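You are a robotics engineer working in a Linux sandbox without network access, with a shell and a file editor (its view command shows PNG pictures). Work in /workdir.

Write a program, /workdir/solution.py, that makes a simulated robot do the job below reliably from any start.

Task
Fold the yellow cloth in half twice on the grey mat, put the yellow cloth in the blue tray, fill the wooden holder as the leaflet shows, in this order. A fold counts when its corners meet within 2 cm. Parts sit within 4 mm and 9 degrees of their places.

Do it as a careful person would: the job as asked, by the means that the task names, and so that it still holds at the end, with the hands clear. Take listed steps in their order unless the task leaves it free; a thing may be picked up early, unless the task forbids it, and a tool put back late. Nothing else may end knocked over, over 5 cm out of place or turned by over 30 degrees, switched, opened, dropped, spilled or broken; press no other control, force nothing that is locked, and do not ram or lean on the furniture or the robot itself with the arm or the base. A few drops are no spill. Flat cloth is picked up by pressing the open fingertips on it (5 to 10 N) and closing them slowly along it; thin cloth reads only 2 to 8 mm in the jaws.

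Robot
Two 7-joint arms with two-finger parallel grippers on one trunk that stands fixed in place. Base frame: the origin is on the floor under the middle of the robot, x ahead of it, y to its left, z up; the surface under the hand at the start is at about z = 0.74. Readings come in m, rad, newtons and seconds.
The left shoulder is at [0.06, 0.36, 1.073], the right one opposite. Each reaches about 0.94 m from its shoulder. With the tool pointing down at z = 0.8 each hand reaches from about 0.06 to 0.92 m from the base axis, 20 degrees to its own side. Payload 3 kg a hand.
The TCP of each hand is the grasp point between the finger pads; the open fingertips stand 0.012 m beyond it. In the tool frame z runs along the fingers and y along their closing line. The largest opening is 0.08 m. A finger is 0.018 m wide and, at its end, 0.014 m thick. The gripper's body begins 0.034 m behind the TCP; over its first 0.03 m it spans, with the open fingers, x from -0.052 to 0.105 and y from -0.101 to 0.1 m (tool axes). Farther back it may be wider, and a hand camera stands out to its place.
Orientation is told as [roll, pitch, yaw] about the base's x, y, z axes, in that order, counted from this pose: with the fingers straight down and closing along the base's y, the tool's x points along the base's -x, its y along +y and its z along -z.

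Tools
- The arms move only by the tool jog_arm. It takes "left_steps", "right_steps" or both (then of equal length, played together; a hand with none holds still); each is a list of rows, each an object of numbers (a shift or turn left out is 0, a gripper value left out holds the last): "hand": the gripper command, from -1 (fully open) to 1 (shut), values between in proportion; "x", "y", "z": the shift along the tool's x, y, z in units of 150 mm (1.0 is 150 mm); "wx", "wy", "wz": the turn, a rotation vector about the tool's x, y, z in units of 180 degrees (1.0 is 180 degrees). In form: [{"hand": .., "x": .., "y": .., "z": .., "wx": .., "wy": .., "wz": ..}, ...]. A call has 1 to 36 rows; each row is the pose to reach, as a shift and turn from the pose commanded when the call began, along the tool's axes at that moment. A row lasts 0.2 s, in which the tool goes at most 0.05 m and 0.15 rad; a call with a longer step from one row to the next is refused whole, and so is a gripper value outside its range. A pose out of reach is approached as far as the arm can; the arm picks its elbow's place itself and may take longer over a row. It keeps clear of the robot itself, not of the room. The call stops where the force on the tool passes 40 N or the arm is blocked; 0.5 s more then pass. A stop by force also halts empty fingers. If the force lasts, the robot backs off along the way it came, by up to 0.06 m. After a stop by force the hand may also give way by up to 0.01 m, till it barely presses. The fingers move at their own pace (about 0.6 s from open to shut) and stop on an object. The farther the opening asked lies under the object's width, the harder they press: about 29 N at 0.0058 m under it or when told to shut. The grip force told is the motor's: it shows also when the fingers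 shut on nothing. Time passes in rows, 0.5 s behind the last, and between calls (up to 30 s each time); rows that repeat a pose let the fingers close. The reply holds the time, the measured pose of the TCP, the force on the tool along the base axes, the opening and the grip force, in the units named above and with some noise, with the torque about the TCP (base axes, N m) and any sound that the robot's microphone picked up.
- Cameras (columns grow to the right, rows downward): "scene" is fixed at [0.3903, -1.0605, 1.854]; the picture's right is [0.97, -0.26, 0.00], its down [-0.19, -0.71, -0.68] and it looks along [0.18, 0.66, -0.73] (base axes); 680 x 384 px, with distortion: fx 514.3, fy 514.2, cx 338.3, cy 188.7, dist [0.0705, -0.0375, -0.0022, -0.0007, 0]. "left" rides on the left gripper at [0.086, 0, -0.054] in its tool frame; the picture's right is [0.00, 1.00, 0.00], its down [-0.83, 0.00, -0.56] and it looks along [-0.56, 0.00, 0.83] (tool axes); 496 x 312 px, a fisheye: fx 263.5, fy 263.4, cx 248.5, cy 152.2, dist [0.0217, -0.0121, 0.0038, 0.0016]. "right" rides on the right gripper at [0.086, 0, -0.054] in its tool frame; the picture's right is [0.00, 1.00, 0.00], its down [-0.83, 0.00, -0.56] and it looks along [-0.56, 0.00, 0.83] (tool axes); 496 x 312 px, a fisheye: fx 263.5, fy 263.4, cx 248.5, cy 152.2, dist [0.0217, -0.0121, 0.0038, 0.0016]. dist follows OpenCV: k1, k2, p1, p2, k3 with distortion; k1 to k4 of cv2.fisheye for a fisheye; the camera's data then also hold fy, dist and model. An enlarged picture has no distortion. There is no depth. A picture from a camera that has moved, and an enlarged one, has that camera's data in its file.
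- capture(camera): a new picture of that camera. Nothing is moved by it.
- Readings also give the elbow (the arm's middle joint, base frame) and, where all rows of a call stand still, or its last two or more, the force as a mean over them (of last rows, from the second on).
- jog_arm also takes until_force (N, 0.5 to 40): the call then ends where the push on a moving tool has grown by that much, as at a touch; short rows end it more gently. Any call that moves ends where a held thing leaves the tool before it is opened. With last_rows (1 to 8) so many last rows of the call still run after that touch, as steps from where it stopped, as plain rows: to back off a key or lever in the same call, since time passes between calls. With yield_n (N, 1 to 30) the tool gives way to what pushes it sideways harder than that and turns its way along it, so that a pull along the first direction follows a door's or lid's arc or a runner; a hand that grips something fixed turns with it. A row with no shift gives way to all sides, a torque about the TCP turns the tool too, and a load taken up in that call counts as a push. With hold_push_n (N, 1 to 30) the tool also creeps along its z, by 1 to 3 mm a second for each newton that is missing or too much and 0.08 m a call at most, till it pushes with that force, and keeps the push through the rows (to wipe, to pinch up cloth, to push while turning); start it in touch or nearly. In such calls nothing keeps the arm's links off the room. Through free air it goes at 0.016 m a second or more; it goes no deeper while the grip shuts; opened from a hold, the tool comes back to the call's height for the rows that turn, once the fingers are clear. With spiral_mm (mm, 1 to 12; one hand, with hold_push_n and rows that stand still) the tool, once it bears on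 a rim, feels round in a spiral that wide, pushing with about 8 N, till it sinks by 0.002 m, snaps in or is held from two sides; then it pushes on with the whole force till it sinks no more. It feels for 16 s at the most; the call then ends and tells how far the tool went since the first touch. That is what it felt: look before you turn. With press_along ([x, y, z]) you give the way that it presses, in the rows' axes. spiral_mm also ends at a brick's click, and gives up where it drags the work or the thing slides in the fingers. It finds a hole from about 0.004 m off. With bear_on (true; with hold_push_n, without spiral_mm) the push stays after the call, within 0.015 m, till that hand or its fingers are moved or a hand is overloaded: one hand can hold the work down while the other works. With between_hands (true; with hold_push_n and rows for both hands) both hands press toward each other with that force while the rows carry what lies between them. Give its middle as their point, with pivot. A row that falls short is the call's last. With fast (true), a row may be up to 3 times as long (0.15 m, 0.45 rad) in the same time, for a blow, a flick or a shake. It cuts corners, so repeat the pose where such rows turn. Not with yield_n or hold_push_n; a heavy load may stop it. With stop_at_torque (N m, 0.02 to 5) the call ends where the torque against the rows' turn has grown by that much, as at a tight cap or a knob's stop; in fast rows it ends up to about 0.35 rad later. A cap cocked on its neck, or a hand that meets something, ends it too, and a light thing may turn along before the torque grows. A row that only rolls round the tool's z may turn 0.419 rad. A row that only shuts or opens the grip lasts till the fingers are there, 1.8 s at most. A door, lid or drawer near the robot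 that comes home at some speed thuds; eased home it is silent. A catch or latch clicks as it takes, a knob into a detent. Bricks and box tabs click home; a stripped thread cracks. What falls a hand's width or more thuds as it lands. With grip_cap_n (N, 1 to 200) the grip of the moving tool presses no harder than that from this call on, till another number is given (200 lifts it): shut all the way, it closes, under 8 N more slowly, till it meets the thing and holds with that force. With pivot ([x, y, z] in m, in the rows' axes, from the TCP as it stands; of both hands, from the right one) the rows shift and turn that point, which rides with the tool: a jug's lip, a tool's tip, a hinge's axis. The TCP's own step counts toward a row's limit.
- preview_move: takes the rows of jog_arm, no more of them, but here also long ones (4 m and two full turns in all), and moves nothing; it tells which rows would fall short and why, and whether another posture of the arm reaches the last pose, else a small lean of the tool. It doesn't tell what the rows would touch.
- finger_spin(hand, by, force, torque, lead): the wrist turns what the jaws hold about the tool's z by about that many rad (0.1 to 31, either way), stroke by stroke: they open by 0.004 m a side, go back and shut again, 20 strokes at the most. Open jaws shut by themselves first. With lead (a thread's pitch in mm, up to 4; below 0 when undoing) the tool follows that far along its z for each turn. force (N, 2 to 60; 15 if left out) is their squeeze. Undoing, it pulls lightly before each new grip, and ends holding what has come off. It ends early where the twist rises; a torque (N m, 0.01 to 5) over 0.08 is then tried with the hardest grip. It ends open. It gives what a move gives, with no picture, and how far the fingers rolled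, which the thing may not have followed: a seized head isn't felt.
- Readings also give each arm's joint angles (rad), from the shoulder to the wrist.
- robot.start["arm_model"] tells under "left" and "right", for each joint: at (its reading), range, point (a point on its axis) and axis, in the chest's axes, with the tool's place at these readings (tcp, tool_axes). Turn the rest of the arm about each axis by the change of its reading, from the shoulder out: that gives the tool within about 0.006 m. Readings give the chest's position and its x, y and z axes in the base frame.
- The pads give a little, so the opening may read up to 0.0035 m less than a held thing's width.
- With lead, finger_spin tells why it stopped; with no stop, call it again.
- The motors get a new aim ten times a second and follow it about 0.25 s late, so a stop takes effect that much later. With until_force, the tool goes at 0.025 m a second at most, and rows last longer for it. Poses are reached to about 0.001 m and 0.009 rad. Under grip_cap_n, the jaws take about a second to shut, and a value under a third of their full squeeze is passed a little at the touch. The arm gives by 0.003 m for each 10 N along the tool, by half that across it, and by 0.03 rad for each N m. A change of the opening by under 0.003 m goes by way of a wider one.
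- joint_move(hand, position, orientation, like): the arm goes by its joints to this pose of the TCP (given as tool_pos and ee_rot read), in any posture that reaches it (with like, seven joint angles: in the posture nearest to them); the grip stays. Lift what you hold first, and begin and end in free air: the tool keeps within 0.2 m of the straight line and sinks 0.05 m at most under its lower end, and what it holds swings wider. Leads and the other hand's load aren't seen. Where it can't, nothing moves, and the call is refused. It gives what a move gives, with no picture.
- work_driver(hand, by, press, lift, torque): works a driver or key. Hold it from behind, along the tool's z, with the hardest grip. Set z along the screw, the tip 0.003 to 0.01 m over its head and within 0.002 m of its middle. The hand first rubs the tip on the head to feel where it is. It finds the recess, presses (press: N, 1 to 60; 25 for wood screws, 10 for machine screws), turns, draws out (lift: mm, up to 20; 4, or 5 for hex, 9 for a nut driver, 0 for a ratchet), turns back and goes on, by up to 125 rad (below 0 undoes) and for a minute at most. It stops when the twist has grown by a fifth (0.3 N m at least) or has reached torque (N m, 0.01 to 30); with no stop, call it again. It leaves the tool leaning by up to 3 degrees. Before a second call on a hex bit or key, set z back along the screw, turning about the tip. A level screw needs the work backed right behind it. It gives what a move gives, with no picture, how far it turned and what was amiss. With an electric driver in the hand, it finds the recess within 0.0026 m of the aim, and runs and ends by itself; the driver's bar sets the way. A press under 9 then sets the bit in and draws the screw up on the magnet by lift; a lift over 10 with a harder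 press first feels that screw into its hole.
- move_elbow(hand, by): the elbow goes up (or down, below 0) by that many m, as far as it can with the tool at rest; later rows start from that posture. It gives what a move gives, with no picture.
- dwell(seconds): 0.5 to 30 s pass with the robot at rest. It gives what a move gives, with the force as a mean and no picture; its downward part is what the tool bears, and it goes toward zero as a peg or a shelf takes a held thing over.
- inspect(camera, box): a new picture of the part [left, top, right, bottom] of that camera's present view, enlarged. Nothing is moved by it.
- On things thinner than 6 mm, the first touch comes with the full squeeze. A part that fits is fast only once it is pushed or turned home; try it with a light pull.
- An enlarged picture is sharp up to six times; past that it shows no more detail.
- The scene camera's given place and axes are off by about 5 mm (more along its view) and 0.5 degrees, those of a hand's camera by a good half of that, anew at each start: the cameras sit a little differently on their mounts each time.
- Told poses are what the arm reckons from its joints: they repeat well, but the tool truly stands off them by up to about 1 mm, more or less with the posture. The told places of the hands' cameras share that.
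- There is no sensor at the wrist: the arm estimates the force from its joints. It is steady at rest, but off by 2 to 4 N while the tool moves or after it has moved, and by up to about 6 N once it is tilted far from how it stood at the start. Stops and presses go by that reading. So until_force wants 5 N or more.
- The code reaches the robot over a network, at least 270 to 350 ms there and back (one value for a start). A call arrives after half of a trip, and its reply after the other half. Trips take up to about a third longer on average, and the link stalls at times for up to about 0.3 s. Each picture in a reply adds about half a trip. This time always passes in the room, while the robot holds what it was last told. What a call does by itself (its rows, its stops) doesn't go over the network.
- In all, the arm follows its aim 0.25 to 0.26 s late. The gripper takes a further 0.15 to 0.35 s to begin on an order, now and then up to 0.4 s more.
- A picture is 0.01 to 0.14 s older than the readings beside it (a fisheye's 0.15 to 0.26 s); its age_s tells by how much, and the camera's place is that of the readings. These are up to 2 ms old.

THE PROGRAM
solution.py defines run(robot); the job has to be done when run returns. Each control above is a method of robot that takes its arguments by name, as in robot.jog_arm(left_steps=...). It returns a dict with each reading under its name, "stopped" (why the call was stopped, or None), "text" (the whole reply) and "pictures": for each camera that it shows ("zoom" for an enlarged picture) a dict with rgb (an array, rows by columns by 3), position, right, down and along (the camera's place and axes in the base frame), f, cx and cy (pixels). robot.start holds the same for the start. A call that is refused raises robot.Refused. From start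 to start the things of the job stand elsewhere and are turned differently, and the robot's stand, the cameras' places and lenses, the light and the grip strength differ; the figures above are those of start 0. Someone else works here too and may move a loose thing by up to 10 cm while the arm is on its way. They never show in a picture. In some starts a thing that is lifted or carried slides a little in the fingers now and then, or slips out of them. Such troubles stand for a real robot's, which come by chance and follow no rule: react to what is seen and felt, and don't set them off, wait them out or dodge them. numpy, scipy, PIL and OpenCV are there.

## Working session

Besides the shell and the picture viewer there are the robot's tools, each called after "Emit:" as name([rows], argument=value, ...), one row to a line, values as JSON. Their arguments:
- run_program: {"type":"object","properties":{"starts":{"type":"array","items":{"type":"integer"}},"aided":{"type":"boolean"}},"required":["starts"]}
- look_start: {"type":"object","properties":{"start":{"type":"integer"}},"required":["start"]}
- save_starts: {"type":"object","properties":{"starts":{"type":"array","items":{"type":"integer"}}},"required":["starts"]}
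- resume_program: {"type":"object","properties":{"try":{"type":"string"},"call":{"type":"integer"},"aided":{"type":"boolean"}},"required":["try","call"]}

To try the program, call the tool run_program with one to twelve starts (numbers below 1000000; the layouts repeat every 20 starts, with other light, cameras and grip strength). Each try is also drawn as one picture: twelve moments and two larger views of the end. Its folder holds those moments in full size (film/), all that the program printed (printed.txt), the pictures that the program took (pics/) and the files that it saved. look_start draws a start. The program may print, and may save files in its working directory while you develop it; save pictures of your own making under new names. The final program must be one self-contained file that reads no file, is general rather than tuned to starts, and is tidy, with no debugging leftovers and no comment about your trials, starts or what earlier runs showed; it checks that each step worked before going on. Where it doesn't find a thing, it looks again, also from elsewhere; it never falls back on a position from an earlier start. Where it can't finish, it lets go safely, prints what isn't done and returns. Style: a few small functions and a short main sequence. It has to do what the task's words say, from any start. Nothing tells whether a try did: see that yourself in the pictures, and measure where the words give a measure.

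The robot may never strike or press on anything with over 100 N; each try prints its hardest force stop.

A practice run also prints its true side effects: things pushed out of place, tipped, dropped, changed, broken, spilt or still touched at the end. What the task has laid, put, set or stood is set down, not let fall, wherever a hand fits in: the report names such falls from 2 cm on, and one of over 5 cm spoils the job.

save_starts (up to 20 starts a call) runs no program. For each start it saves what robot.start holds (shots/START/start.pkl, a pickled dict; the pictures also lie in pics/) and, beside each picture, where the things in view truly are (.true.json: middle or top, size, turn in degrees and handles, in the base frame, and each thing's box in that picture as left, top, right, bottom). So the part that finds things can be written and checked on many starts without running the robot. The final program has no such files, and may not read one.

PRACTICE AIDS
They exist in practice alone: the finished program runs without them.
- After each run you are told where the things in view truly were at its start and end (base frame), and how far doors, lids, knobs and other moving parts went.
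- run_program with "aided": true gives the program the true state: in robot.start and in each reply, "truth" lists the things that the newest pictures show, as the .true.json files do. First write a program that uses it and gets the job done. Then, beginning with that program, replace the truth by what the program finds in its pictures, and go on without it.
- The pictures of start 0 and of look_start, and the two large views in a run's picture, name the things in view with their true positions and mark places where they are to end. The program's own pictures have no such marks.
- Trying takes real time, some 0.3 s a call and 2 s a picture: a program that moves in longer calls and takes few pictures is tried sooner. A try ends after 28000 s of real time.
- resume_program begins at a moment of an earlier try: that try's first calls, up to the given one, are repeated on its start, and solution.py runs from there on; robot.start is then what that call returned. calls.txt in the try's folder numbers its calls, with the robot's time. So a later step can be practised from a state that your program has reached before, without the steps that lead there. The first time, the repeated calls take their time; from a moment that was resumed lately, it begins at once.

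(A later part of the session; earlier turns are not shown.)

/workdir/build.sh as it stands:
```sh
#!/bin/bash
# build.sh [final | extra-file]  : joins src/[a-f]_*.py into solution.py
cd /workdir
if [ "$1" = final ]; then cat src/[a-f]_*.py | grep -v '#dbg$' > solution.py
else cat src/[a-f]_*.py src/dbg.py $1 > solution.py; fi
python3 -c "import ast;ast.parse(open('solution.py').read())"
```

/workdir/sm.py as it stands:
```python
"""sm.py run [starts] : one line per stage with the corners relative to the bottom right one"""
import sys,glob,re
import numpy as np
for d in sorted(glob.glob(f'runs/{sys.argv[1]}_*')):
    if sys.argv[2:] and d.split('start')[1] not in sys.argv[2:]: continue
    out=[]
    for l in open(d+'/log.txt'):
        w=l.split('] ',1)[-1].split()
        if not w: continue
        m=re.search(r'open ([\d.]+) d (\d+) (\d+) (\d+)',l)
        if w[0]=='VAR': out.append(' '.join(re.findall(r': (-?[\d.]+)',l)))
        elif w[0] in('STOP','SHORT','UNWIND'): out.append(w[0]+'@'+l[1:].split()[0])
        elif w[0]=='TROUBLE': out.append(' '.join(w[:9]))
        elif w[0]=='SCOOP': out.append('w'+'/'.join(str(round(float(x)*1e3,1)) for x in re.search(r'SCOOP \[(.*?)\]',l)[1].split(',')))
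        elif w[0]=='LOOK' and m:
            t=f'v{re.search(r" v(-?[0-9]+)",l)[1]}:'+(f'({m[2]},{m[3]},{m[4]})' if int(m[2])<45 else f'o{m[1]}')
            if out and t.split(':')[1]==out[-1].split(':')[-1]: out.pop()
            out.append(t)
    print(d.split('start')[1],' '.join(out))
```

```bash
cd /workdir && cat src/e_cloth.py
```

```text
# ---------------------------------------------------------------- the cloth

CLOTH = 0.292
TOUCH = MAT + TIPS
OVERHANG = 0.013
INSET = 0.012


def cloth_outline(cell, views):
    """Points about 2 mm apart round the largest yellow patch on the mat, anticlockwise."""
    xs, ys = cell.front + np.arange(-0.06, 0.56, 0.0015), np.arange(-0.4, 0.75, 0.0015)
    points = grid(xs, ys, [MAT + 0.002]).reshape(len(xs), len(ys), 3)
    total = weight = 0
    for view in views:
        view.cover(placed(cell.parts[0].bulk * 1.2, cell.parts[0].place))
        pixels = view.pixels(points)
        shown = view.read("clear", pixels) / norm(points - view.eye) ** 4
        total, weight = total + shown * view.read("yellow", pixels), weight + shown
    patches = cv2.findContours(np.uint8(total > weight / 2), cv2.RETR_EXTERNAL, cv2.CHAIN_APPROX_NONE)[0]
    if not patches or max(map(cv2.contourArea, patches)) < 2000:
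        raise Trouble("the cloth does not show")
    columns, rows = max(patches, key=cv2.contourArea)[:, 0].T
    return np.c_[xs[rows], ys[columns]]


def loose_corners(outline):
    """The two pointed ends of a crumpled cloth that lie nearest, by hand, and the ways from them into the cloth."""
    before, after = (unit(np.roll(outline, k, 0) - outline) for k in (14, -14))
    pointed = wrap(bearing(after) - bearing(-before))
    inward = unit(before + after + unit(outline.mean(0) - outline))
    picks = [np.argmax(outline @ way(180 - 68 * SIDE[hand]) + 0.0006 * np.minimum(pointed, 100)) for hand in HANDS]
    return dict(zip(HANDS, outline[picks])), dict(zip(HANDS, inward[picks]))


def square_up(outline):
    """A flat cloth's corners (near left, near right, far right, far left) and its ways ahead and to the left."""
    ahead, left = way(wrap(cv2.minAreaRect(np.float32(outline))[2], 0, 90) + vec(0, 90))
    diagonals = left - ahead, -left - ahead, ahead - left, ahead + left
    return outline[(outline @ np.transpose(diagonals)).argmax(0)], ahead, left


def is_neat(outline, depth, width):
    """Whether an outline is a rectangle of about these sides."""
    _, ahead, left = square_up(outline)
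    sides = vec(np.ptp(outline @ ahead), np.ptp(outline @ left))
    return abs(sides - (depth, width)).max() < 0.028 and cv2.contourArea(np.float32(outline)) > 0.82 * sides.prod()


def lies_open(cell):
    """Whether a whole edge of the cloth lies straight on the near side."""
    (near_left, near_right, _, _), ahead, _ = square_up(cell.cloth)
    hem = np.linspace(near_left, near_right, 20)
    return (abs(norm(near_left - near_right) - CLOTH) < 0.022 and cKDTree(cell.cloth).query(hem)[0].max() < 0.012
            and np.ptp(cell.cloth @ ahead) > 0.19)


def standby(cell, hand, y):
    """A pose for a hand to wait in while the other works at y."""
    return vec(max(cell.front + 0.08, 0.55), SIDE[hand] * max(SIDE[hand] * y + 0.3, 0.2), 1.02, -90 * SIDE[hand], 0, 0, 0.08)


def look_at_cloth(cell):
    """Takes the cloth's outline from above, following it if it isn't where it was."""
    for _ in range(3):
        near, y = cell.cloth[:, 0].min(), (cell.cloth[:, 1].min() + cell.cloth[:, 1].max()) / 2
        goals = {"left": vec(min(near + 0.07, 0.68), y, 1.02, 0, -15, 0, 0.08), "right": standby(cell, "right", y)}
        cell.move({hand: cell.route(hand, stretched(hand, goal), 0.95) for hand, goal in goals.items()})
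        cell.unwind(*HANDS)
        view = cell.look("left")
        notice_changes(cell, view)
        try:
            cell.cloth = cloth_outline(cell, [view])
        except Trouble:
            cell.cloth = cloth_outline(cell, survey_views(cell))
        log(cell, "LOOK", np.round(cv2.minAreaRect(np.float32(cell.cloth))[1], 3), round(cv2.contourArea(np.float32(cell.cloth)), 4), cloth_truth(cell))  #dbg
        if cell.cloth[:, 0].min() > near - 0.035 and abs(cell.cloth[:, 1].mean() - y) < 0.06:
            return


def clear_lane(cell):
    """Picks a strip of the mat between tray and holder to work on, and stands aside the parts that crowd it."""
    lanes = np.arange(-0.15, 0.141, 0.005)
    boxes = cell.obstacles(cell.leaflet, *cell.parts)
    room = abs(boxes[(boxes[:, 0] < cell.front + 0.28) & (boxes[:, 2] > MAT), 1] - lanes[:, None]).min(1, initial=0.17)
    cell.lane = lanes[np.argmax(room + 0.1 * lanes)]
    limit = min(cell.lane - 0.25, cell.cloth[:, 1].min() - 0.1)
    for _ in range(10):
        crowd = [part for part in cell.parts if part.place[1] + part.radius > limit]
        if not crowd:
            return
        part = max(crowd, key=lambda part: part.place[1])
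        park(cell, "left")
        locate(cell, part, False)
        make_room(cell, part, limit - 0.01)
    raise Trouble("there is no room to fold the cloth")


def check_grip(cell, *hands):
    if any(cell.width(hand) < 0.0008 for hand in hands):
        raise Trouble("the cloth is not in the fingers")


def jaw_yaw(hand, inward):
    """The yaw at which the jaws close along a way."""
    return wrap(bearing(inward) - 90, -75 * SIDE[hand], 180)


def first_yellow(view, edge, inward):
    """Where the cloth begins, going inward, near where it is thought to."""
    spots = edge + grid(*[np.arange(-0.04, 0.04, 0.001)] * 2) @ way(bearing(inward) + vec(0, 90))
    yellow = [view.at("yellow", np.c_[spots + inward * a, np.full(len(spots), MAT + 0.002)]) for a in (0, 0.003, 0.006)]
    spots = spots[np.min(yellow, 0) > 0.45]
    if len(spots) < 50 or (spots[0] - edge) @ inward < -0.038:
        raise Trouble("the cloth is not where it was")
    return spots[:8].mean(0)


def pinch(cell, spots, inward):
    """Presses the open fingertips on either side of each spot and shuts the outer one on the inner."""
    yaws = {hand: jaw_yaw(hand, inward) for hand in spots}
    poses = {hand: vec(spot - 0.002 * inward, TOUCH, yaws[hand], 1.7 * inward + 7 * way(yaws[hand]), 0.044)
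             for hand, spot in spots.items()}
    cell.must_move({hand: [moved(pose, up=0.05)] * 3 + [moved(pose, up=0.02)] for hand, pose in poses.items()}, 0.025)
    cell.move({hand: [moved(pose, up=-0.01)] for hand, pose in poses.items()}, 0.003, until_force=6)
    poses = {hand: moved(pose, z=cell.pose(hand)[2]) for hand, pose in poses.items()}
    cell.move({hand: [pose] * 3 + [moved(pose, 0.022 * inward, opening=0)] * 3 for hand, pose in poses.items()},
              0.0025, hold_push_n=7)
    if cell.now["stopped"]:
        raise Trouble("the pinch was stopped")
    cell.move({hand: [moved(cell.pose(hand), up=0.04)] for hand in spots}, 0.01)
    log(cell, "PINCH", [cell.width(hand) for hand in spots], cloth_truth(cell))  #dbg
    check_grip(cell, *spots)


def release(cell, *hands):
    """Opens the jaws and lifts them off the cloth."""
    poses = {hand: moved(cell.pose(hand), up=0.003, opening=0.04) for hand in hands}
    cell.move({hand: [pose] * 3 + [moved(pose, up=0.035)] for hand, pose in poses.items()}, 0.006)


def abreast(cell, span, x, z):
    """Paths that bring both shut hands, a span apart across the lane, to a distance from the table's edge and a height."""
    lean = np.interp(span, (0.15, 0.22), (10, 4))
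    return {hand: [stretched(hand, vec(cell.front + x, cell.lane + SIDE[hand] * span / 2, z, -90 * SIDE[hand], 0, -lean * SIDE[hand], 0))]
            for hand in HANDS}


def hold_out(cell, span, x, z, step=0.025, **options):
    cell.move(abreast(cell, span, x, z), step, **options)
    check_grip(cell, *HANDS)


def draw_onto_mat(cell, span):
    """Draws the hanging cloth over the table's edge till its hem lies on the mat."""
    z = 0.915
    hold_out(cell, span, -0.025, cell.pose("left")[2])
    hold_out(cell, span, -0.01, z + 0.04)
    for _ in range(6):
        hold_out(cell, span, 0.19, z)
        cell.cloth = cloth_outline(cell, [cell.look(hand) for hand in HANDS])
        short = cell.front + 0.012 - cell.cloth[:, 0].min()
        log(cell, "drawn", short, cloth_truth(cell))  #dbg
        if short < 0:
            break
        z += 0.007 + 0.6 * short


def spread(cell, inset):
    """Lifts the cloth by its two near ends, pulls them apart and lays it out on the mat."""
    ends, ways = loose_corners(cell.cloth)
    inward, left = way(bearing(ends["left"] - ends["right"]) - vec(90, 0))
    cell.must_move({hand: cell.route(hand, vec(end, TOUCH + 0.07, jaw_yaw(hand, inward), -7 * left * SIDE[hand], 0.08), 0.9)
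                    for hand, end in ends.items()})
    pinch(cell, {hand: first_yellow(cell.look(hand), ends[hand], ways[hand]) + inset * ways[hand] for hand in HANDS}, inward)
    hold_out(cell, 0.16, 0.12, 1.1)
    hold_out(cell, 0.278, 0.12, 1.1, 0.004, until_force=9)
    span = cell.pose("left")[1] - cell.pose("right")[1] - 0.008
    log(cell, "span", span, cloth_truth(cell))  #dbg
    draw_onto_mat(cell, span)
    reach, points = min(cell.cloth[:, 0].min() + 0.275, cell.front + 0.305, 0.84), cell.obstacles()
    while reach > cell.front + 0.22 and min(clearance(moved(pose, opening=0.04), points) for (pose,) in
                                            abreast(cell, span, reach - cell.front, TOUCH + 0.015).values()) < 0.006:
        reach -= 0.01
    hold_out(cell, span, reach - cell.front, TOUCH + 0.018)
    release(cell, *HANDS)
    cell.cloth, cell.folds = grid([cell.front, reach], [cell.lane]), 0


def hem_corners(outline):
    """The two near corners, left and right, as they would lie if their tips lay flat."""
    tips = np.array([outline[np.argmax(outline @ (-1, SIDE[hand]))] for hand in HANDS])
    corners = []
    for hand, tip in zip(HANDS, tips):
        ways = way(bearing(tips[0] - tips[1]) - vec(90, 90 + 90 * SIDE[hand]))
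        offsets = (outline - tip) @ ways.T
        sides = [offsets[(abs(offsets[:, 1 - k] - 0.032) < 0.012) & (abs(offsets[:, k]) < 0.019), k] for k in (0, 1)]
        if min(map(len, sides)) < 4:
            raise Trouble("a corner of the cloth does not lie flat")
        corners.append(tip + [np.median(side) for side in sides] @ ways)
    return np.array(corners)


def pressing(hem, depth):
    """Poses of both shut hands on the cloth, at a depth from the corners of its hem."""
    facing = bearing(hem[0] - hem[1]) - 90
    ahead, left = way(facing + vec(0, 90))
    return {hand: vec(corner + depth * ahead - 0.02 * left * SIDE[hand], TOUCH, facing - 90 * SIDE[hand], -2 * left * SIDE[hand], 0)
            for hand, corner in zip(HANDS, hem)}


def slide(cell, starts, ends):
    """Presses on the flat cloth, slides it along with the hands and takes its new outline."""
    cell.must_move({hand: cell.route(hand, moved(pose, up=0.04), MAT) + [moved(pose, up=0.018)] for hand, pose in starts.items()})
    cell.move({hand: [moved(pose, up=-0.006)] for hand, pose in starts.items()}, 0.003, until_force=5)
    cell.move({hand: [cell.pose(hand)] * 3 + [moved(pose, z=cell.pose(hand)[2])] * 2 for hand, pose in ends.items()},
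              0.004, hold_push_n=5)
    cell.must_move({hand: [moved(pose, up=0.06)] * 2 for hand, pose in ends.items()}, 0.02)
    cell.cloth = cloth_outline(cell, [cell.look(hand) for hand in ends])
    log(cell, "slid", round(cell.cloth[:, 0].min() - cell.front, 4), cloth_truth(cell))  #dbg


def jut_out(cell, tilt):
    """Slides the cloth into the lane, till its hem juts over the table's edge; tilted, only its left end does."""
    hem, overhang = hem_corners(cell.cloth), vec(cell.front - OVERHANG, cell.lane + CLOTH / 2)
    for _ in range(2):
        length = norm(hem[0] - hem[1])
        if abs(length - CLOTH) < 0.025:
            goal = overhang + np.outer((0, length), way(tilt - 90))
            slide(cell, pressing(hem, 0.04), pressing(goal, 0.04))
            hem = hem_corners(cell.cloth)
            if abs(hem - goal)[:1 if tilt else 2, 0].max() < 0.0045:
                return hem
    raise Trouble("the cloth's hem does not lie straight at the table's edge")


def pad_pose(hold, ahead, z, lean, opening):
    """The pose with the tip of the near pad ahead of a hold (x, y, yaw, facing) and z above the mat."""
    x, y, yaw, facing = hold
    pose = vec((x, y) + ahead * way(facing), MAT + z, yaw, lean * way(facing), opening)
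    pose[:3] += tool_axes(pose) @ (0, np.sign(facing - yaw) * opening / 2, -TIPS)
    return pose


def pad_paths(holds, *steps):
    """Paths of the hands through steps (ahead, z, lean, opening) from their holds."""
    return {hand: [stretched(hand, pad_pose(hold, *step)) for step in steps] for hand, hold in holds.items()}


def feel_edge(cell):
    """Finds the table's edge exactly, by a light touch."""
    start, end = (pad_pose((cell.front, 0, -90, 0), x, -0.006, 25, 0.04) for x in (-0.012, 0.02))
    cell.go("left", start)
    if not cell.move({"left": [end]}, 0.002, until_force=5):
        cell.front += 0.02 + cell.pose("left")[0] - end[0]
    log(cell, "edge felt", cell.front)  #dbg
    cell.move({"left": [start]})


def scoop(cell, holds, lean):
    """Takes the hem where it juts over the table's edge: the near finger rises under it and the far one shuts on that."""
    starts = pad_paths(holds, (-0.028, 0.04, lean, 0.08), (-0.028, -0.018, lean, 0.08))
    cell.must_move({hand: cell.route(hand, above, MAT) + [above, start] for hand, (above, start) in starts.items()}, 0.025)
    log(cell, "joints", [cell.now[hand + "_joint angles"][4:6] for hand in holds], cloth_truth(cell))  #dbg
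    cell.must_move(pad_paths(holds, (-0.013, -0.018, lean, 0.08), (-0.0025, -0.002, lean, 0.08), (-0.002, 0.003, lean, 0.07),
                             (0.009, 0.02, lean, 0.02), *[(0.009, 0.02, lean, 0)] * 3), 0.0025)
    cell.look(next(iter(holds))); log(cell, "SCOOP", [cell.width(hand) for hand in holds], cloth_truth(cell))  #dbg
    check_grip(cell, *holds)


def lay_hem(cell, holds, x, height):
    """Lays down a hem that is held x from its edge, lets go of it, and strokes and presses it flat with the far finger."""
    cell.must_move(pad_paths(holds, (x, height + 0.007, 18, 0)), 0.008)
    cell.look(next(iter(holds))); log(cell, "laid", np.round(list(holds.values()), 3)[:, :2].ravel(), cloth_truth(cell))  #dbg
    check_grip(cell, *holds)
    cell.must_move(pad_paths(holds, *[(x - 0.022, height + 0.001, 14, 0.024)] * 4), 0.004)
    cell.look(next(iter(holds))); log(cell, "opened", cloth_truth(cell))  #dbg
    cell.must_move(pad_paths(holds, (-0.019, height + 0.005, 0, 0.024)), 0.004)
    cell.move(pad_paths(holds, (-0.019, height - 0.009, 0, 0.024)), 0.002, until_force=5)
    cell.must_move(pad_paths(holds, (-0.019, 0.06, 0, 0.024)), 0.015)


def corner_holds(hem, span):
    """Holds for both hands, a span apart on a hem."""
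    left = unit(hem[0] - hem[1])
    return {hand: vec(hem.mean(0) + left * SIDE[hand] * span / 2, bearing(left) - vec(90 + 90 * SIDE[hand], 90)) for hand in HANDS}


def fold_once(cell):
    """Takes the near edge in both hands, draws the cloth onto the mat anew and lays that edge on the other."""
    hem = jut_out(cell, 0)
    span = min(CLOTH, norm(hem[0] - hem[1])) - 2 * INSET
    hem[:, 0] = cell.front
    scoop(cell, corner_holds(hem, span), 18)
    hold_out(cell, span, 0.15, 1.08)
    draw_onto_mat(cell, span)
    hem = hem_corners(cell.cloth)
    cell.cloth, cell.folds = np.vstack([hem, hem + (CLOTH / 2, 0)]), 1
    holds = corner_holds(hem, span)
    cell.must_move(pad_paths(holds, (0.16, 0.12, 0, 0), (0.12, 0.1, 8, 0), (0.06, 0.055, 15, 0)), 0.015)
    lay_hem(cell, holds, 0.02, 0.004)


def fold_again(cell):
    """Takes both layers by the near left corner and turns them like a page onto the near right corner."""
    hem = jut_out(cell, 6)
    start, end = corner_holds(hem, norm(hem[0] - hem[1]) - 2 * INSET).values()
    start, end = vec(cell.front, start[1], 86, -4), vec(end[:2], -74, 16)
    cell.go("left", standby(cell, "left", start[1]))
    scoop(cell, {"right": start}, 30)
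    cell.cloth, cell.folds = np.array([hem[1], hem.mean(0) + (CLOTH / 2, 0)]), 2
    shares = np.linspace(0, 1, 9)[1:-1]
    cell.must_move({"right": [pad_pose(vec((start + end + (start - end) * across)[:2] / 2, (start + (end - start) * share)[2:]),
                                       0.01 + 0.014 * share + 0.02 * up, 0.015 + 0.1 * up, 30 - 10 * share + 15 * up, 0)
                              for share, (across, up) in zip(shares, way(180 * shares))]}, 0.015)
    lay_hem(cell, {"right": end}, 0.024, 0.008)


def point_out(cell):
    """Turns and slides the packet till its loose corners point over the table's edge. Gives their y."""
    corners = cv2.boxPoints(cv2.minAreaRect(np.float32(cell.cloth)))
    middle = corners.mean(0)
    facing = bearing(middle - corners[np.argmax(corners @ way(200))])
    start = vec(middle - 0.025 * way(facing), TOUCH, facing, 0, 0, 0.07)
    end = vec(cell.front + 0.064, middle[1], TOUCH, 0, 0, 0, 0.07)
    for _ in range(3):
        slide(cell, {"left": start}, {"left": end})
        tip = cell.cloth[cell.cloth[:, 0] < cell.cloth[:, 0].min() + 0.02]
        short = tip[:, 0].min() - cell.front + VAR["over"]
        if abs(short) < 0.004:
            return (tip[:, 1].min() + tip[:, 1].max()) / 2
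        start, end = end, moved(end, (-short, 0))
    raise Trouble("the folded cloth does not come to the table's edge")


def stow(cell):
    """Takes the packet by its four corners and lays it in the tray, along the diagonal that is in easiest reach."""
    holds = {"left": vec(cell.front, point_out(cell), -90, 0)}
    scoop(cell, holds, 25)
    cell.must_move(pad_paths(holds, (0.03, 0.06, 25, 0), (0.08, 0.13, 25, 0), (0.14, 0.185, 20, 0), (0.16, 0.245, 15, 0)), 0.015)
    cell.look("left"); log(cell, "lifted", cloth_truth(cell))  #dbg
    steps = (0.2, 0.245, 15, 0), (0.2, 0.19, 22, 0), (0.165, 0.16, 25, 0), (0.095, 0.095, 25, 0), (0.06, 0.05, 22, 0)
    facings = wrap(cell.tray.place[3] + 45, 45, 90) + vec(0, 90) - 180 * VAR["flip"]
    choices = [vec(cell.tray.place[:2] - 0.098 * way(facing), facing + 180 * VAR["flip"] - 90, facing) for facing in facings]
    holds = {"left": min(choices, key=lambda hold: max(arm_length("left", pad_pose(hold, *step)) for step in steps))}
    cell.move(pad_paths(holds, *steps), 0.014)
    cell.cloth, cell.folds = grid([-0.1, 0.1], [0]) + cell.tray.place[:2], 3
    lay_hem(cell, holds, 0.028, 0.012)
```

```bash
cd /workdir && cat src/d_parts.py
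```

```text
# ---------------------------------------------------------------- the parts

HOLDER_TOP = MAT + 0.028
POCKET_FLOOR = MAT + 0.006
LABEL_ARC = 150


def label_direction(part, view):
    """The bearing in which a standing part's label faces, and by how much the picture leaves that open."""
    tone, low, high = part.label
    angles = np.arange(0, 360, 2)
    ring = np.c_[part.place[:2] + way(angles) * part.radius, np.full(len(angles), MAT)]
    points = ring[:, None] + np.linspace((0, 0, low), (0, 0, high), 7)
    shown = ramp((unit(view.eye[:2] - ring[:, :2]) * way(angles)).sum(1), 0.25, 0.5) * view.at("clear", points).mean(1)
    evidence = shown * (2 * view.at(tone, points).mean(1) - 1) * (1 if tone == "green" else -1)
    marks = (abs(wrap(angles[:, None] - angles)) <= LABEL_ARC / 2) @ evidence
    likely = angles[marks > marks.max() - 0.9]
    middle = bearing(way(likely).sum(0))
    return middle, abs(wrap(likely - middle)).max()


def locate(cell, part, read_label):
    """Looks at a loose part from close by. The yaw of a labelled one is then 0 when its label faces the robot."""
    yaw = 0
    for attempt in range(6):
        aim = part.place[:2]
        view = look_at(cell, "right", aim, yaw)
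        notice_changes(cell, view, part)
        if not find(cell, part, [view]):
            find_all(cell, [part])
            park(cell, "left")
            yaw += 60
        elif norm(part.place[:2] - aim) < 0.03:
            if not (part.label and read_label) or part.place[4]:
                return
            facing, doubt = label_direction(part, view)
            aside = wrap(bearing(view.eye[:2] - part.place[:2]) - facing)
            part.place[3] = facing + 180
            log(cell, "label", wrap(part.place[3]), doubt, round(aside), "true", wrap(truth(cell, part.name).get("yaw", np.nan) + 90))  #dbg
            if doubt <= 7 and (50 < abs(aside) < 118 or attempt > 2):
                return
            edges = wrap(facing + 180 + vec(80, -80), easy_yaw("right", aim))
            yaw = edges[np.argmin(abs(edges - easy_yaw("right", aim)))]
    raise Trouble(f"the {part.name} does not show clearly")


def grasp_pose(part, place, grasp, opening):
    """The right hand's pose on a part at a place; a grasp is (spin, pitch, height) on the part."""
    spin, pitch, height = grasp
    axes = Rotation.from_euler("ZYZ", place[3:6], degrees=True) * Rotation.from_euler("ZY", (spin, -pitch), degrees=True)
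    position = placed(vec(0, 0, height - part.height / 2)[None], place)[0]
    return hand_pose("right", position, axes.as_matrix() @ FINGERS_DOWN, opening)


def pick_pose(part, grasp):
    pose = grasp_pose(part, part.place, grasp, part.grip_width + 0.018)
    return moved(pose, up=max(0, MAT + 0.0165 - pose[2]))


def strain(pose, points):
    """What speaks against a pose of the right hand; infinite where it is out of reach or would touch something."""
    if not within_reach("right", pose) or not within_reach("right", moved(pose, up=0.06)) or lowest_point(pose) < MAT + 0.003:
        return np.inf
    room = clearance(pose, points)
    return np.inf if room < 0.003 else 0.02 / min(room, 0.015) + (abs(pose[3] - easy_yaw("right", pose)) / 140) ** 4


def plan_grasp(cell, part, goals):
    """The best grasp with which the part can be taken and put at one of the goals, and that goal; or None."""
    points = cell.obstacles(part)
    if part.place[4]:
        grasps = [(spin, pitch * (1 if spin else -1), part.height * 0.62) for spin in (0, 180) for pitch in (55, 60, 65, 70)]
        grasps = [(spin, -pitch, height) for spin, pitch, height in grasps]
    else:
        grasps = grid((0, 180) if part.period else range(0, 360, 15), (0, 12, -12, 24, -24), (part.grip, part.grip + 0.004))
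    plans = []
    for grasp in grasps:
        cost = strain(pick_pose(part, grasp), points) + abs(grasp[1]) / 20 + 150 * abs(grasp[2] - part.grip)
        if np.isfinite(cost):
            plans += [(cost + strain(grasp_pose(part, goal, grasp, part.grip_width + 0.012), points) + extra, grasp, goal)
                      for goal, extra in goals]
    for cost, grasp, goal in sorted(plans, key=lambda plan: plan[0])[:1]:
        if np.isfinite(cost):
            log(cell, "plan", part.name, round(cost, 2), grasp, goal, pick_pose(part, grasp), grasp_pose(part, goal, grasp, 0))  #dbg
            return grasp, goal
    return None


def pick(cell, part, grasp):
    """Takes hold of a part after a last look. Gives the part's frame in tool axes, or None if it got away."""
    planned, pose = part.place.copy(), pick_pose(part, grasp)
    cell.go("right", moved(pose, z=max(pose[2] + 0.05, part.place[2] * 2 - MAT + 0.03), opening=0.08))
    view = cell.look("right")
    notice_changes(cell, view, part)
    if not find(cell, part, [view], least=0.3) or norm(part.place[:3] - planned[:3]) > 0.008:
        return None
    part.place[3] = part.place[3] if part.place[4] and not part.period else wrap(part.place[3], planned[3], part.period or 1e-9)
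    pose = pick_pose(part, grasp)
    if clearance(pose, cell.obstacles(part)) < 0.001:
        return None
    above = moved(pose, z=cell.pose("right")[2])
    cell.must_move({"right": [above] * 3})
    if cell.move({"right": [pose]}, 0.01, until_force=10):
        cell.move({"right": [pose]})
        cell.move({"right": [moved(pose, opening=part.grip_width - 0.012), moved(pose, opening=0), moved(pose, opening=0)]}, 0.004)
        log(cell, "gripped", cell.width("right"), cell.pose("right") - pose, truth(cell, part.name))  #dbg
        if cell.width("right") > 0.007:
            return frame(part.place, cell.pose("right"))
    cell.move({"right": [moved(cell.pose("right"), opening=pose[6])] * 3 + [above]})
    return None


def frame(place, pose):
    """The middle and axes, in tool axes, of a thing at a place that the jaws have centred between them."""
    tool = tool_axes(pose)
    return (place[:3] - pose[:3]) @ tool * (1, 0, 1), tool.T @ Rotation.from_euler("ZYZ", place[3:6], degrees=True).as_matrix()


def carrying_pose(hold, goal):
    """The right hand's pose that brings the held part to a place."""
    tool = Rotation.from_euler("ZYZ", goal[3:6], degrees=True).as_matrix() @ hold[1].T
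    return hand_pose("right", goal[:3] - tool @ hold[0], tool, 0)


def carry(cell, part, hold, goal):
    """Brings the held part to a little above a place. Gives a picture from there and how the part now sits in the jaws."""
    load = part, hold[0] + part.bulk @ hold[1].T
    height = cell.pose("right")[2] + (0.14 if part.place[4] else 0.02)
    cell.move({"right": cell.route("right", moved(carrying_pose(hold, goal), up=goal_gap(part, goal)), height, load)}, 0.03)
    if cell.width("right") < 0.006 or cell.now["stopped"]:
        part.place[:2] = cell.pose("right")[:2]
        raise Trouble(f"the {part.name} slipped")
    view = cell.look("right")
    return view, hold_seen(cell, view, part, hold)


def goal_gap(part, goal):
    return 0.02 if goal[2] - part.height / 2 < MAT + 0.001 else HOLDER_TOP - POCKET_FLOOR + 0.02


def hold_seen(cell, view, part, hold):
    """The hold as the picture shows it, if the part has slid or tipped between the pads; else as it was."""
    closing = view.tool[:, 1]
    yaw = bearing(closing) - 90
    axes = Rotation.from_euler("z", -yaw, degrees=True).as_matrix() @ view.tool @ hold[1]
    place = vec(view.tcp + view.tool @ hold[0], yaw, np.degrees(np.arcsin(axes[0, 2])), bearing(axes[:2, 0]))
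    steps = np.array([vec(way(yaw) * 0.003, 0, 0, 0, 0), vec(0, 0, 0.003, 0, 0, 0), vec(0, 0, 0, 0, 4, 0)])
    best, mark = best_fit(lambda trials, gap: likeness([view], part, trials, gap),
                          place + grid(range(-4, 5), range(-6, 2), range(-5, 6)) @ steps, steps * 0.7, 0.003, 0.0007)
    marks = likeness([view], part, np.array([place, best]), 0.0015)
    log(cell, "in hand", best - place, marks, "width", cell.width("right"), "true", truth(cell, part.name).get("centre", np.nan) - place[:3], truth(cell, part.name).get("tilt"))  #dbg
    view.cover(placed(part.bulk * 1.1, place))
    if marks[1] < 3 or marks[0] > 0.75 * marks[1]:
        return hold
    return frame(best, hand_pose("right", view.tcp, view.tool, 0))


def let_go(cell, part):
    pose = moved(cell.pose("right"), up=0.0005)
    loose = moved(pose, opening=max(cell.width("right"), part.grip_width) + 0.012)
    cell.opening["right"] = cell.width("right") - 0.004
    cell.move({"right": [loose] * 2}, 0.003)
    cell.must_move({"right": [moved(loose, z=MAT + 0.145)]}, 0.025)


def rim(x, y, *size):
    """Points on a circle or a rectangle, each with its way outward."""
    if len(size) == 1:
        ring = way(np.arange(0, 360, 15))
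        return np.c_[(x, y) + ring * size, ring]
    sides = np.repeat(way(np.arange(0, 360, 90)), 6, 0)
    return np.c_[(x, y) + (sides + np.tile(np.linspace(-0.75, 0.75, 6), 4)[:, None] * sides[:, ::-1]) * size, sides]


def find_pockets(cell, view):
    """Sets the holder's place exactly, by the pockets that nothing hides. Tells whether they showed."""
    rims = np.vstack([rim(0, 0, 0.0545, 0.0945) * (1, 1, -1, -1)] + [rim(*part.pocket) for part in cell.parts if not part.seated])
    for part in cell.parts:
        if part.seated:
            view.cover(placed(part.bulk * 1.1, part.place))

    def score(places, gap):
        bright, dark = (placed(np.c_[rims[:, :2] + k * rims[:, 2:], np.full(len(rims), 0.014)], places) for k in (gap, -gap))
        shown = view.at("clear", bright) * view.at("clear", dark)
        contrast = np.tanh(2 * (view.at("light", bright) - view.at("light", dark))) * view.at("wood", bright)
        return (shown * contrast).sum(1) / (shown.sum(1) + 10)

    near = np.arange(-0.012, 0.0121, 0.003)
    guesses = cell.holder.place + grid(near, near, [0], (-4, -2, 0, 2, 4), [0], [0])
    place, mark = best_fit(score, guesses, np.diag([0.002, 0.002, 0, 1.2, 0, 0])[[0, 1, 3]], 0.003, 0.0007)
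    seen(cell, cell.holder, place, mark)  #dbg
    if mark > 0.35:
        cell.holder.place = place
        for part in cell.parts:
            if part.seated:
                part.place = pocket_place(cell, part)
    return mark > 0.35


def check_holder(cell):
    """Looks at the holder from above, and finds it anew if it has been moved."""
    for _ in range(3):
        view = look_at(cell, "right", cell.holder.place[:2] - (0.03, 0), 0, MAT + 0.17)
        if find_pockets(cell, view):
            return view
        if not find(cell, cell.holder, [view], least=0.4):
            find_all(cell, [cell.holder])
            park(cell, "left")
    raise Trouble("the holder's pockets do not show")


def pocket_place(cell, part, spin=0):
    spot = placed(vec(part.pocket[:2], 0)[None], cell.holder.place)[0, :2]
    return vec(spot, POCKET_FLOOR + part.height / 2, cell.holder.place[3], 0, spin)


def insert(cell, part, hold, spin):
    """Lowers the held part into its pocket, feeling for it if it meets the rim, and lets go once it is down."""
    for attempt in range(4):
        view, hold = carry(cell, part, hold, pocket_place(cell, part, spin))
        if not find_pockets(cell, view):
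            find(cell, cell.holder, [view], least=0.3)
            continue
        seat = carrying_pose(hold, pocket_place(cell, part, spin))
        over_rim = moved(seat, up=HOLDER_TOP - POCKET_FLOOR + 0.004)
        cell.move({"right": [moved(over_rim, up=0.012)]})
        if cell.move({"right": [over_rim]}, 0.005, until_force=7):
            cell.move({"right": [over_rim]})
            log(cell, "over rim", cell.pose("right") - over_rim, truth(cell, part.name).get("centre", np.nan) - pocket_place(cell, part)[:3])  #dbg
            cell.move({"right": [moved(seat, up=-0.006)]}, 0.004, until_force=7)
        log(cell, "lowered", cell.pose("right") - seat, cell.now["right_ft_force"], truth(cell, part.name))  #dbg
        if cell.pose("right")[2] > seat[2] + 0.005:
            cell.move({"right": [cell.pose("right")] * 3}, hold_push_n=7, spiral_mm=5,
                      press_along=(-tool_axes(seat)[2]).tolist())
            log(cell, "SPIRAL", cell.pose("right") - seat, cell.now["stopped"], cell.now["text"][-150:].replace("\n", " "), truth(cell, part.name))  #dbg
        if cell.pose("right")[2] < seat[2] + 0.012:
            return let_go(cell, part)
    set_down(cell, part, hold, vec(free_spot(cell, part), MAT + part.height / 2, cell.holder.place[3], 0, spin))
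    raise Trouble(f"the {part.name} did not go into its pocket")


def set_down(cell, part, hold, goal):
    """Stands the held part on the mat."""
    view, hold = carry(cell, part, hold, goal)
    pose = carrying_pose(hold, goal)
    cell.move({"right": [moved(pose, up=0.015)]})
    cell.move({"right": [moved(pose, up=-0.008)]}, 0.004, until_force=6)
    log(cell, "set down", cell.pose("right") - pose, truth(cell, part.name))  #dbg
    part.place = vec(goal[:3], goal[3] + goal[5], 0, 0)
    let_go(cell, part)


def free_spot(cell, part, left_limit=0.0):
    """A spot on the mat, right of the limit and in easy reach, with room around it."""
    spots = grid(cell.front + np.arange(0.06, 0.33, 0.01), np.arange(cell.right_end + 0.06, 0, 0.01))
    room = cKDTree(np.vstack([cell.obstacles(part)[:, :2], cell.cloth])).query(spots)[0] - part.radius
    inland = np.minimum(spots[:, 0] - cell.front, spots[:, 1] - cell.right_end)
    excess = np.maximum(spots[:, 1] + part.radius - left_limit, norm(spots - shoulder("right")[:2]) - 0.76).clip(0)
    return spots[np.argmax(room.clip(max=0.06) + 0.2 * inland.clip(max=0.11) - 0.05 * norm(spots - part.place[:2]) - 9 * excess)]


def restand(cell, part, left_limit=0.0):
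    """Stands a part upright on a free spot, turned as nearly as can be as it is to sit. Tells whether it did."""
    spot = free_spot(cell, part, left_limit)
    period = 360 if part.label else part.period or 1e-9
    goals = [(vec(spot, MAT + part.height / 2, 0, 0, spin), abs(wrap(spin, 0, period)) / 40) for spin in range(0, 360, 30)]
    plan = plan_grasp(cell, part, goals)
    if plan is None:
        return False
    hold = pick(cell, part, plan[0])
    if hold is not None:
        set_down(cell, part, hold, plan[1])
    return True


def make_room(cell, part, left_limit=0.0):
    """Moves the part, or else the nearest loose neighbour that keeps the hand from it."""
    loose = [other for other in cell.parts if not other.seated]
    for other in sorted(loose, key=lambda other: norm(other.place[:2] - part.place[:2]))[:3]:
        if other is not part:
            locate(cell, other, False)
        if restand(cell, other, left_limit):
            return
    raise Trouble(f"the hand cannot get at the {part.name}")


def is_seated(cell, part):
    """Looks whether the part stands in its pocket."""
    part.place = pocket_place(cell, part)
    view = look_at(cell, "right", cell.holder.place[:2] - (0.03, 0), 0, MAT + 0.17)
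    mark = likeness([view], part, part.place[None], 0.003)[0]
    log(cell, "SEATED", part.name, mark, truth(cell, part.name))  #dbg
    part.seated = mark > 0.15
    return part.seated


def seat_part(cell, part):
    """One go at bringing a part into its pocket, or at least to where that can be done. Tells whether it sits."""
    locate(cell, part, True)
    spins = [0] if part.label else range(0, 360, part.period or 30)
    plan = None if part.place[4] else plan_grasp(cell, part, [(pocket_place(cell, part, spin), 0) for spin in spins])
    if plan is None:
        return make_room(cell, part)
    hold = pick(cell, part, plan[0])
    if hold is None:
        return False
    insert(cell, part, hold, plan[1][5])
    return is_seated(cell, part)


def fill_holder(cell):
    park(cell, "left")
    check_holder(cell)
    for part in cell.parts:
        persist(cell, 7, f"the {part.name} is not in the holder", seat_part, part)
```

```bash
cd /workdir && python3 sm.py 036; cat lg.sh; for s in 2167 2168 2170 2165; do echo == $s; W=170 ./lg.sh 036 $s | tail -22; done
```

```text
2160 0.02 1 v6:o0.27 STOP@48 TROUBLE the cleaner bottle slipped STOP@71 TROUBLE the deburring stone slipped v15:o0.27 v20:o0.69 v25:o0.96 w1.6/1.9 v35:(5,9,294) w2.6 v41:(3,3,14) w5.1 v48:(8,9,24)
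2163 0.02 1 v14:o0.31 v19:o0.88 w2.0/1.7 v31:(9,13,295) w2.3 v37:(5,8,18) w4.2 v44:(3,6,15)
2164 0.02 1 v6:o0.32 STOP@43 TROUBLE the deburring stone slipped v14:o0.32 v19:o0.77 w2.0/2.0 v31:(9,11,291) w2.7 v37:(6,7,14) w5.1 v43:(4,9,25)
2165 0.02 1 v6:o0.3 STOP@50 TROUBLE the cleaner bottle slipped v19:o0.3 v28:o0.9 w2.7/1.8 v38:(11,14,290) w3.0 v44:(7,8,21) w4.0 v51:(8,19,45)
2167 0.02 1 v8:o0.29 STOP@65 TROUBLE the cloth is not in the fingers
2168 0.02 1 v11:o0.32 STOP@96 TROUBLE the cloth is not in the fingers
2169 0.02 1 v14:o0.3 v19:o0.85 w1.8/1.8 v29:(6,20,296) w2.6 v35:(3,9,17) w5.0 v41:(5,8,21)
2170 0.02 1 v11:o0.31 v16:o0.75 v21:o0.78
2173 0.02 1 v11:o0.35 v16:o0.88 w2.2/2.0 v28:(9,14,292) w2.8 v34:(6,6,17) w4.8 v41:(2,6,14)
2176 0.02 1 v11:o0.29 v16:o0.87 w1.9/2.0 v26:(5,15,291) w2.7 v32:(6,10,14) w5.1 v39:(3,6,13)
#!/bin/bash
# lg.sh run starts... : cloth part of the log
r=$1; shift
for s in "$@"; do echo "== $s"; grep -v "seen\|label\|plan \|gripped\|in hand\|set down\|edges\|over rim\|lowered\|SEATED" runs/${r}_start$s/log.txt | sed 's/np.int64//g;s/np.float64//g' | sed -E 's/([0-9]\.[0-9]{4})[0-9]+/\1/g' | cut -c1-${W:-170}; done
== 2167
== 2167
[1 v-1] VAR {'over': 0.02, 'flip': 1}
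[22 v6] LOOK [0.154 0.245] 0.0255 | 720,129,3 766,77,1 625,44,1 611,206,2 top 59 open 0.29 d 69 127 202
[25 v7] LOOK [0.154 0.245] 0.0254 | 720,129,3 766,77,1 625,44,1 611,206,2 top 59 open 0.29 d 69 127 202
[33 v7] edge felt 0.5299
[40 v8] LOOK [0.154 0.245] 0.0255 | 720,129,3 766,77,1 625,44,1 611,206,2 top 59 open 0.29 d 69 127 202
[56 v10] LAG [[-0.0, -0.0, 0.004, -0.108, 0.101, -0.005], [-0.0, 0.002, 0.005, -0.01, 0.172, -0.002]] [] {'left': array([  0.6402,   0.1868,   0.7942, -90.8129,   1.782 ,
[57 v10] PINCH [0.0027, 0.0035] | 721,131,4 766,77,1 657,44,42 641,197,44 top 65 open 0.25 d 70 111 179
[65 v10] STOP stopped in row 16 (left hand): the held thing left the tool; the commanded pose is now the measured one
[65 v10] TROUBLE the cloth is not in the fingers
== 2168
== 2168
[1 v-1] VAR {'over': 0.02, 'flip': 1}
[20 v6] LOOK [0.223 0.197] 0.0285 | 727,76,1 780,31,1 643,-9,1 636,174,2 top 61 open 0.32 d 70 120 203
[58 v10] LOOK [0.223 0.197] 0.0286 | 727,76,1 780,31,1 643,-9,1 636,174,2 top 61 open 0.32 d 70 120 203
[66 v10] edge felt 0.5300
[73 v11] LOOK [0.222 0.197] 0.0285 | 727,76,1 780,31,1 643,-9,1 636,174,2 top 61 open 0.32 d 70 120 203
[88 v13] PINCH [0.003, 0.0029] | 726,77,1 780,31,1 689,-32,55 663,169,45 top 60 open 0.29 d 71 120 203
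[96 v13] STOP stopped in row 15 (left hand): the held thing left the tool; the commanded pose is now the measured one
[96 v13] TROUBLE the cloth is not in the fingers
== 2170
== 2170
[1 v-1] VAR {'over': 0.02, 'flip': 1}
[21 v6] LOOK [0.229 0.184] 0.0272 | 543,34,1 598,2,1 456,-66,1 435,106,1 top 56 open 0.31 d 64 130 193
[55 v10] LOOK [0.229 0.184] 0.0272 | 543,34,1 598,2,1 456,-66,1 435,106,1 top 56 open 0.31 d 64 130 193
[63 v10] edge felt 0.3795
[69 v11] LOOK [0.229 0.184] 0.0272 | 543,34,1 598,2,1 456,-66,1 435,106,1 top 56 open 0.31 d 64 130 193
[85 v13] PINCH [0.0022, 0.0024] | 543,36,1 598,2,1 485,-84,50 464,108,42 top 60 open 0.28 d 65 114 193
[92 v13] span 0.2337 | 480,191,81 470,-23,113 493,-63,358 499,227,351 top 368 open 0.1 d 217 249 376
[99 v15] drawn -0.0180 | 409,191,1 445,-19,5 566,-60,173 569,224,165 top 182 open 0.46 d 211 213 342
[116 v16] LOOK [0.272 0.288] 0.0667 | 421,190,1 459,-22,4 684,-63,12 665,218,11 top 30 open 0.75 d 215 229 365
[133 v18] PINCH [0.0026, 0.0037] | 456,191,39 493,-25,65 682,-62,12 662,218,11 top 65 open 0.68 d 200 210 340
[140 v18] span 0.2572 | 500,233,347 500,-44,368 565,69,120 517,223,82 top 370 open 0.11 d 166 266 392
[148 v20] drawn -0.0135 | 570,229,163 570,-40,183 511,14,2 406,229,5 top 185 open 0.44 d 198 228 362
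[161 v21] LOOK [0.302 0.264] 0.0691 | 695,230,16 726,-18,3 523,10,1 415,221,4 top 35 open 0.78 d 205 237 392
== 2165
[225 v30] slid -0.0135 | 467,135,-3 469,-150,10 721,-149,33 711,136,7 top 33 open 0.9 d 244 253 383
[229 v30] joints [[-0.248, -0.183], [-0.935, -0.225]] | 467,135,-3 469,-150,10 721,-150,33 711,136,7 top 33 open 0.9 d 244 253 383
[237 v31] SCOOP [0.0027, 0.0018] | 480,116,46 485,-133,34 715,-152,31 705,136,7 top 46 open 0.86 d 229 231 357
[248 v33] drawn 0.0014 | 670,113,191 670,-137,178 483,-157,1 485,132,1 top 191 open 0.67 d 250 258 379
[251 v35] drawn -5.5511e-17 | 670,114,198 670,-137,184 492,-156,1 494,133,2 top 198 open 0.64 d 251 256 379
[258 v36] laid [ 0.496  0.116  0.493 -0.146] | 509,112,37 509,-137,24 491,-157,1 495,133,1 top 37 open 0.5 d 35 44 290
[261 v37] opened | 493,122,14 494,-150,10 491,-157,1 494,133,1 top 14 open 0.52 d 12 17 290
[272 v38] LOOK [0.3  0.15] 0.0433 | 493,124,12 493,-150,9 491,-157,1 494,133,1 top 12 open 0.52 d 11 14 290
[284 v40] slid -0.018 | 466,124,12 497,-150,10 495,-157,1 468,131,-7 top 12 open 0.52 d 12 20 289
[294 v40] joints [[-0.965, 0.319]] | 466,124,12 497,-150,10 495,-157,1 468,131,-7 top 12 open 0.52 d 12 20 289
[302 v41] SCOOP [0.003] | 479,115,37 497,-150,10 495,-158,1 482,123,31 top 37 open 0.51 d 10 12 283
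[310 v42] laid [ 0.495 -0.148] | 510,-137,35 498,-152,10 496,-159,1 516,-151,29 top 35 open 0.26 d 12 16 43
[313 v43] opened | 495,-146,23 494,-153,6 494,-159,1 507,-152,23 top 30 open 0.26 d 8 13 26
[328 v44] LOOK [0.156 0.151] 0.0222 | 489,-150,8 495,-153,7 495,-159,1 504,-153,19 top 29 open 0.26 d 7 8 21
[338 v45] slid 0.0015 | 484,-146,5 495,-153,7 495,-159,1 478,-134,19 top 23 open 0.28 d 8 13 35
[348 v46] slid -0.0195 | 467,-143,4 478,-151,6 478,-158,1 457,-128,18 top 21 open 0.29 d 9 14 40
[354 v46] joints [[-1.108, 0.264]] | 467,-143,4 478,-151,6 478,-158,1 457,-128,18 top 21 open 0.29 d 9 14 40
[361 v47] SCOOP [0.004] | 473,-143,27 480,-151,15 477,-157,9 484,-132,48 top 48 open 0.26 d 9 16 47
[367 v48] lifted | 630,-144,257 631,-150,239 601,-138,237 646,-130,274 top 274 open 0.1 d 19 27 59
[380 v49] laid [0.726 0.334] | 786,370,30 799,369,17 807,369,21 757,369,31 top 45 open 0.24 d 9 18 51
[383 v50] opened | 784,369,26 799,369,16 803,369,23 765,369,32 top 45 open 0.26 d 8 18 39
[394 v51] LOOK [0.162 0.178] 0.0236 | 783,369,26 799,369,16 803,369,23 758,369,28 top 43 open 0.27 d 8 19 45
```

```bash
cd /workdir && cat lv.py tv.py rs.py sm.py ed.py; ls runs | tail -12; ls runs/036_start2165; nproc
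```

```text
import pickle,glob,cv2,numpy as np,time,sys
from mont import mont
exec(''.join(open(f).read() for f in sorted(glob.glob('/workdir/src/[a-f]_*.py'))))
np.set_printoptions(precision=4,suppress=True,linewidth=200)
def log(cell,*a): pass
def seen(*a): pass
def truth(*a): return {}
def raw(run):
    f=open(glob.glob(f'/workdir/runs/{run}/views.pkl')[0],'rb'); L=[]
    while True:
        try: L.append(pickle.load(f))
        except EOFError: return L
def load(run,idx=None):
    L=raw(run); last={tuple(r[2][0]):r[2] for r in L}; out={}
    for i in (range(len(L)) if idx is None else idx):
        r=L[i]; v=View(r[0],r[1],last[tuple(r[2][0])]); v.T={t['name']:t for t in r[4] or []}; v.t=r[3]; out[i]=v
    return out
def bgr(v): return cv2.cvtColor(v.lens['rgb'],cv2.COLOR_RGB2BGR)
def draw(im,v,thing,place,col=(255,0,255)):
    for _,p in thing.solids: cv2.polylines(im,[cv2.convexHull((v.pixels(placed(p,place))*16).round().astype(np.int32))],True,col,1,cv2.LINE_AA,4)
    return im
def shade(v):
    im=bgr(v); e=cv2.Canny((v.tones['clear']*255).astype(np.uint8),50,100); im[e>0]=(0,255,0); return im
if __name__=='__main__':
    ims=[];lab=[]
    for a in sys.argv[2:]:
        run,idx=a.split(':'); run=run.replace('/','_start')
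        for i,v in load(run,[int(k) for k in idx.split(',')]).items(): ims.append(bgr(v)); lab.append(f'{a.split(":")[0]} v{i}')
    c=int(sys.argv[1]); cv2.imwrite('v/a.png',mont(ims,c,min(1,3.2/c),lab))
"""tv.py cols half run/start:idx,... : rectified top views with the true corners numbered"""
from lv import *
ims=[];lab=[]; h=float(sys.argv[2]); N=260
for a in sys.argv[3:]:
    run,idx=a.split(':'); run=run.replace('/','_start')
    for i,v in load(run,[int(k) for k in idx.split(',')]).items():
        t=v.T.get('yellow cloth'); m=np.array(t['centre']); s=np.linspace(h,-h,N)
        P=v.pixels(grid(m[0]+s,m[1]+s,[MAT+.002]).reshape(N,N,3)).astype(np.float32); im=cv2.convertScaleAbs(cv2.remap(bgr(v),P,None,1),alpha=1.3)
        for k,p in enumerate(v.pixels(np.array(t['own_corners']))):
            r,c=np.unravel_index(norm(P-p).argmin(),(N,N)); cv2.circle(im,(int(c),int(r)),2,(255,0,255),-1); cv2.putText(im,str(k),(int(c)+3,int(r)),0,.4,(255,0,255))
        ims.append(im); lab.append(f'{run[-4:]} v{i}')
cv2.imwrite('v/a.png',mont(ims,int(sys.argv[1]),1,lab))
"""rs.py run time experiment.py 'dict(...)' : builds a resume experiment with the cell's knowledge taken from that run's log"""
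import sys,re,os
run,t,exp,var=sys.argv[1:5]; P={}
for l in open(f'/workdir/runs/{run}/log.txt'):
    m=re.match(r'\[(\d+) ',l)
    if not m or int(m[1])>float(t): continue
    if '] edges' in l: e=l.split('edges ')[1].split(' ',2); E=(float(e[0]),float(e[1]),eval(e[2].replace('array','')))
    m=re.search(r'seen (.*?) \[(.*?)\] ([\d.]+)',l)
    if m and float(m[3])>.27: P[m[1]]=[float(x) for x in m[2].split()]+[0]
open('/tmp/x.py','w').write(f'''
VAR.update({var})
def resumed(robot):
    cell = Cell(robot); log(cell, "VAR", VAR)
    cell.front, cell.right_end, offs = {E}
    for hand, o in zip(HANDS, offs): cell.mounts[hand][2] = vec(o)
    for thing in cell.things: thing.place = vec({P}[thing.name])
    cell.cloth = vec(truth(cell, "yellow cloth")["centre"][:2])[None]; cell.lane = cell.cloth[0, 1]
    return cell
'''+open(exp).read())
os.system('/workdir/build.sh /tmp/x.py')
"""sm.py run [starts] : one line per stage with the corners relative to the bottom right one"""
import sys,glob,re
import numpy as np
for d in sorted(glob.glob(f'runs/{sys.argv[1]}_*')):
    if sys.argv[2:] and d.split('start')[1] not in sys.argv[2:]: continue
    out=[]
    for l in open(d+'/log.txt'):
        w=l.split('] ',1)[-1].split()
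        if not w: continue
        m=re.search(r'open ([\d.]+) d (\d+) (\d+) (\d+)',l)
        if w[0]=='VAR': out.append(' '.join(re.findall(r': (-?[\d.]+)',l)))
        elif w[0] in('STOP','SHORT','UNWIND'): out.append(w[0]+'@'+l[1:].split()[0])
        elif w[0]=='TROUBLE': out.append(' '.join(w[:9]))
        elif w[0]=='SCOOP': out.append('w'+'/'.join(str(round(float(x)*1e3,1)) for x in re.search(r'SCOOP \[(.*?)\]',l)[1].split(',')))
        elif w[0]=='LOOK' and m:
            t=f'v{re.search(r" v(-?[0-9]+)",l)[1]}:'+(f'({m[2]},{m[3]},{m[4]})' if int(m[2])<45 else f'o{m[1]}')
            if out and t.split(':')[1]==out[-1].split(':')[-1]: out.pop()
            out.append(t)
    print(d.split('start')[1],' '.join(out))
def sub(f,a,b):
    f='/workdir/src/'+{'a':'a_base','b':'b_view','c':'c_cell','d':'d_parts','e':'e_cloth','f':'f_main'}.get(f,f)+'.py'
    s=open(f).read(); assert s.count(a)==1,(f,a,s.count(a)); open(f,'w').write(s.replace(a,b))
def fun(f,name,new):
    """replace a top-level function"""
    import re
    f='/workdir/src/'+{'a':'a_base','b':'b_view','c':'c_cell','d':'d_parts','e':'e_cloth','f':'f_main'}.get(f,f)+'.py'
    s=open(f).read(); m=re.search(r'^def '+name+r'\(.*?(?=\n\n\n|\n*\Z)',s,re.S|re.M); assert m,name
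    open(f,'w').write(s[:m.start()]+new.strip('\n')+s[m.end():] if new.strip() else s[:m.start()]+s[m.end()+3:])
035_start2156
035_start2159
036_start2160
036_start2163
036_start2164
036_start2165
036_start2167
036_start2168
036_start2169
036_start2170
036_start2173
036_start2176
calls.txt
film
film.png
log.txt
pics
printed.txt
solution.py
views.pkl
2
```

```bash
cd /workdir && python3 tv.py 5 .2 036/2170:11,16,21 036/2160:15,20,25 036/2164:19 036/2165:28 036/2169:19 036/2176:16; cp v/a.png v/b.png; python3 tv.py 5 .13 036/2165:38,44,45,46,51 036/2164:37,43 036/2160:41,48 036/2169:41
```

```text
(no output)
```

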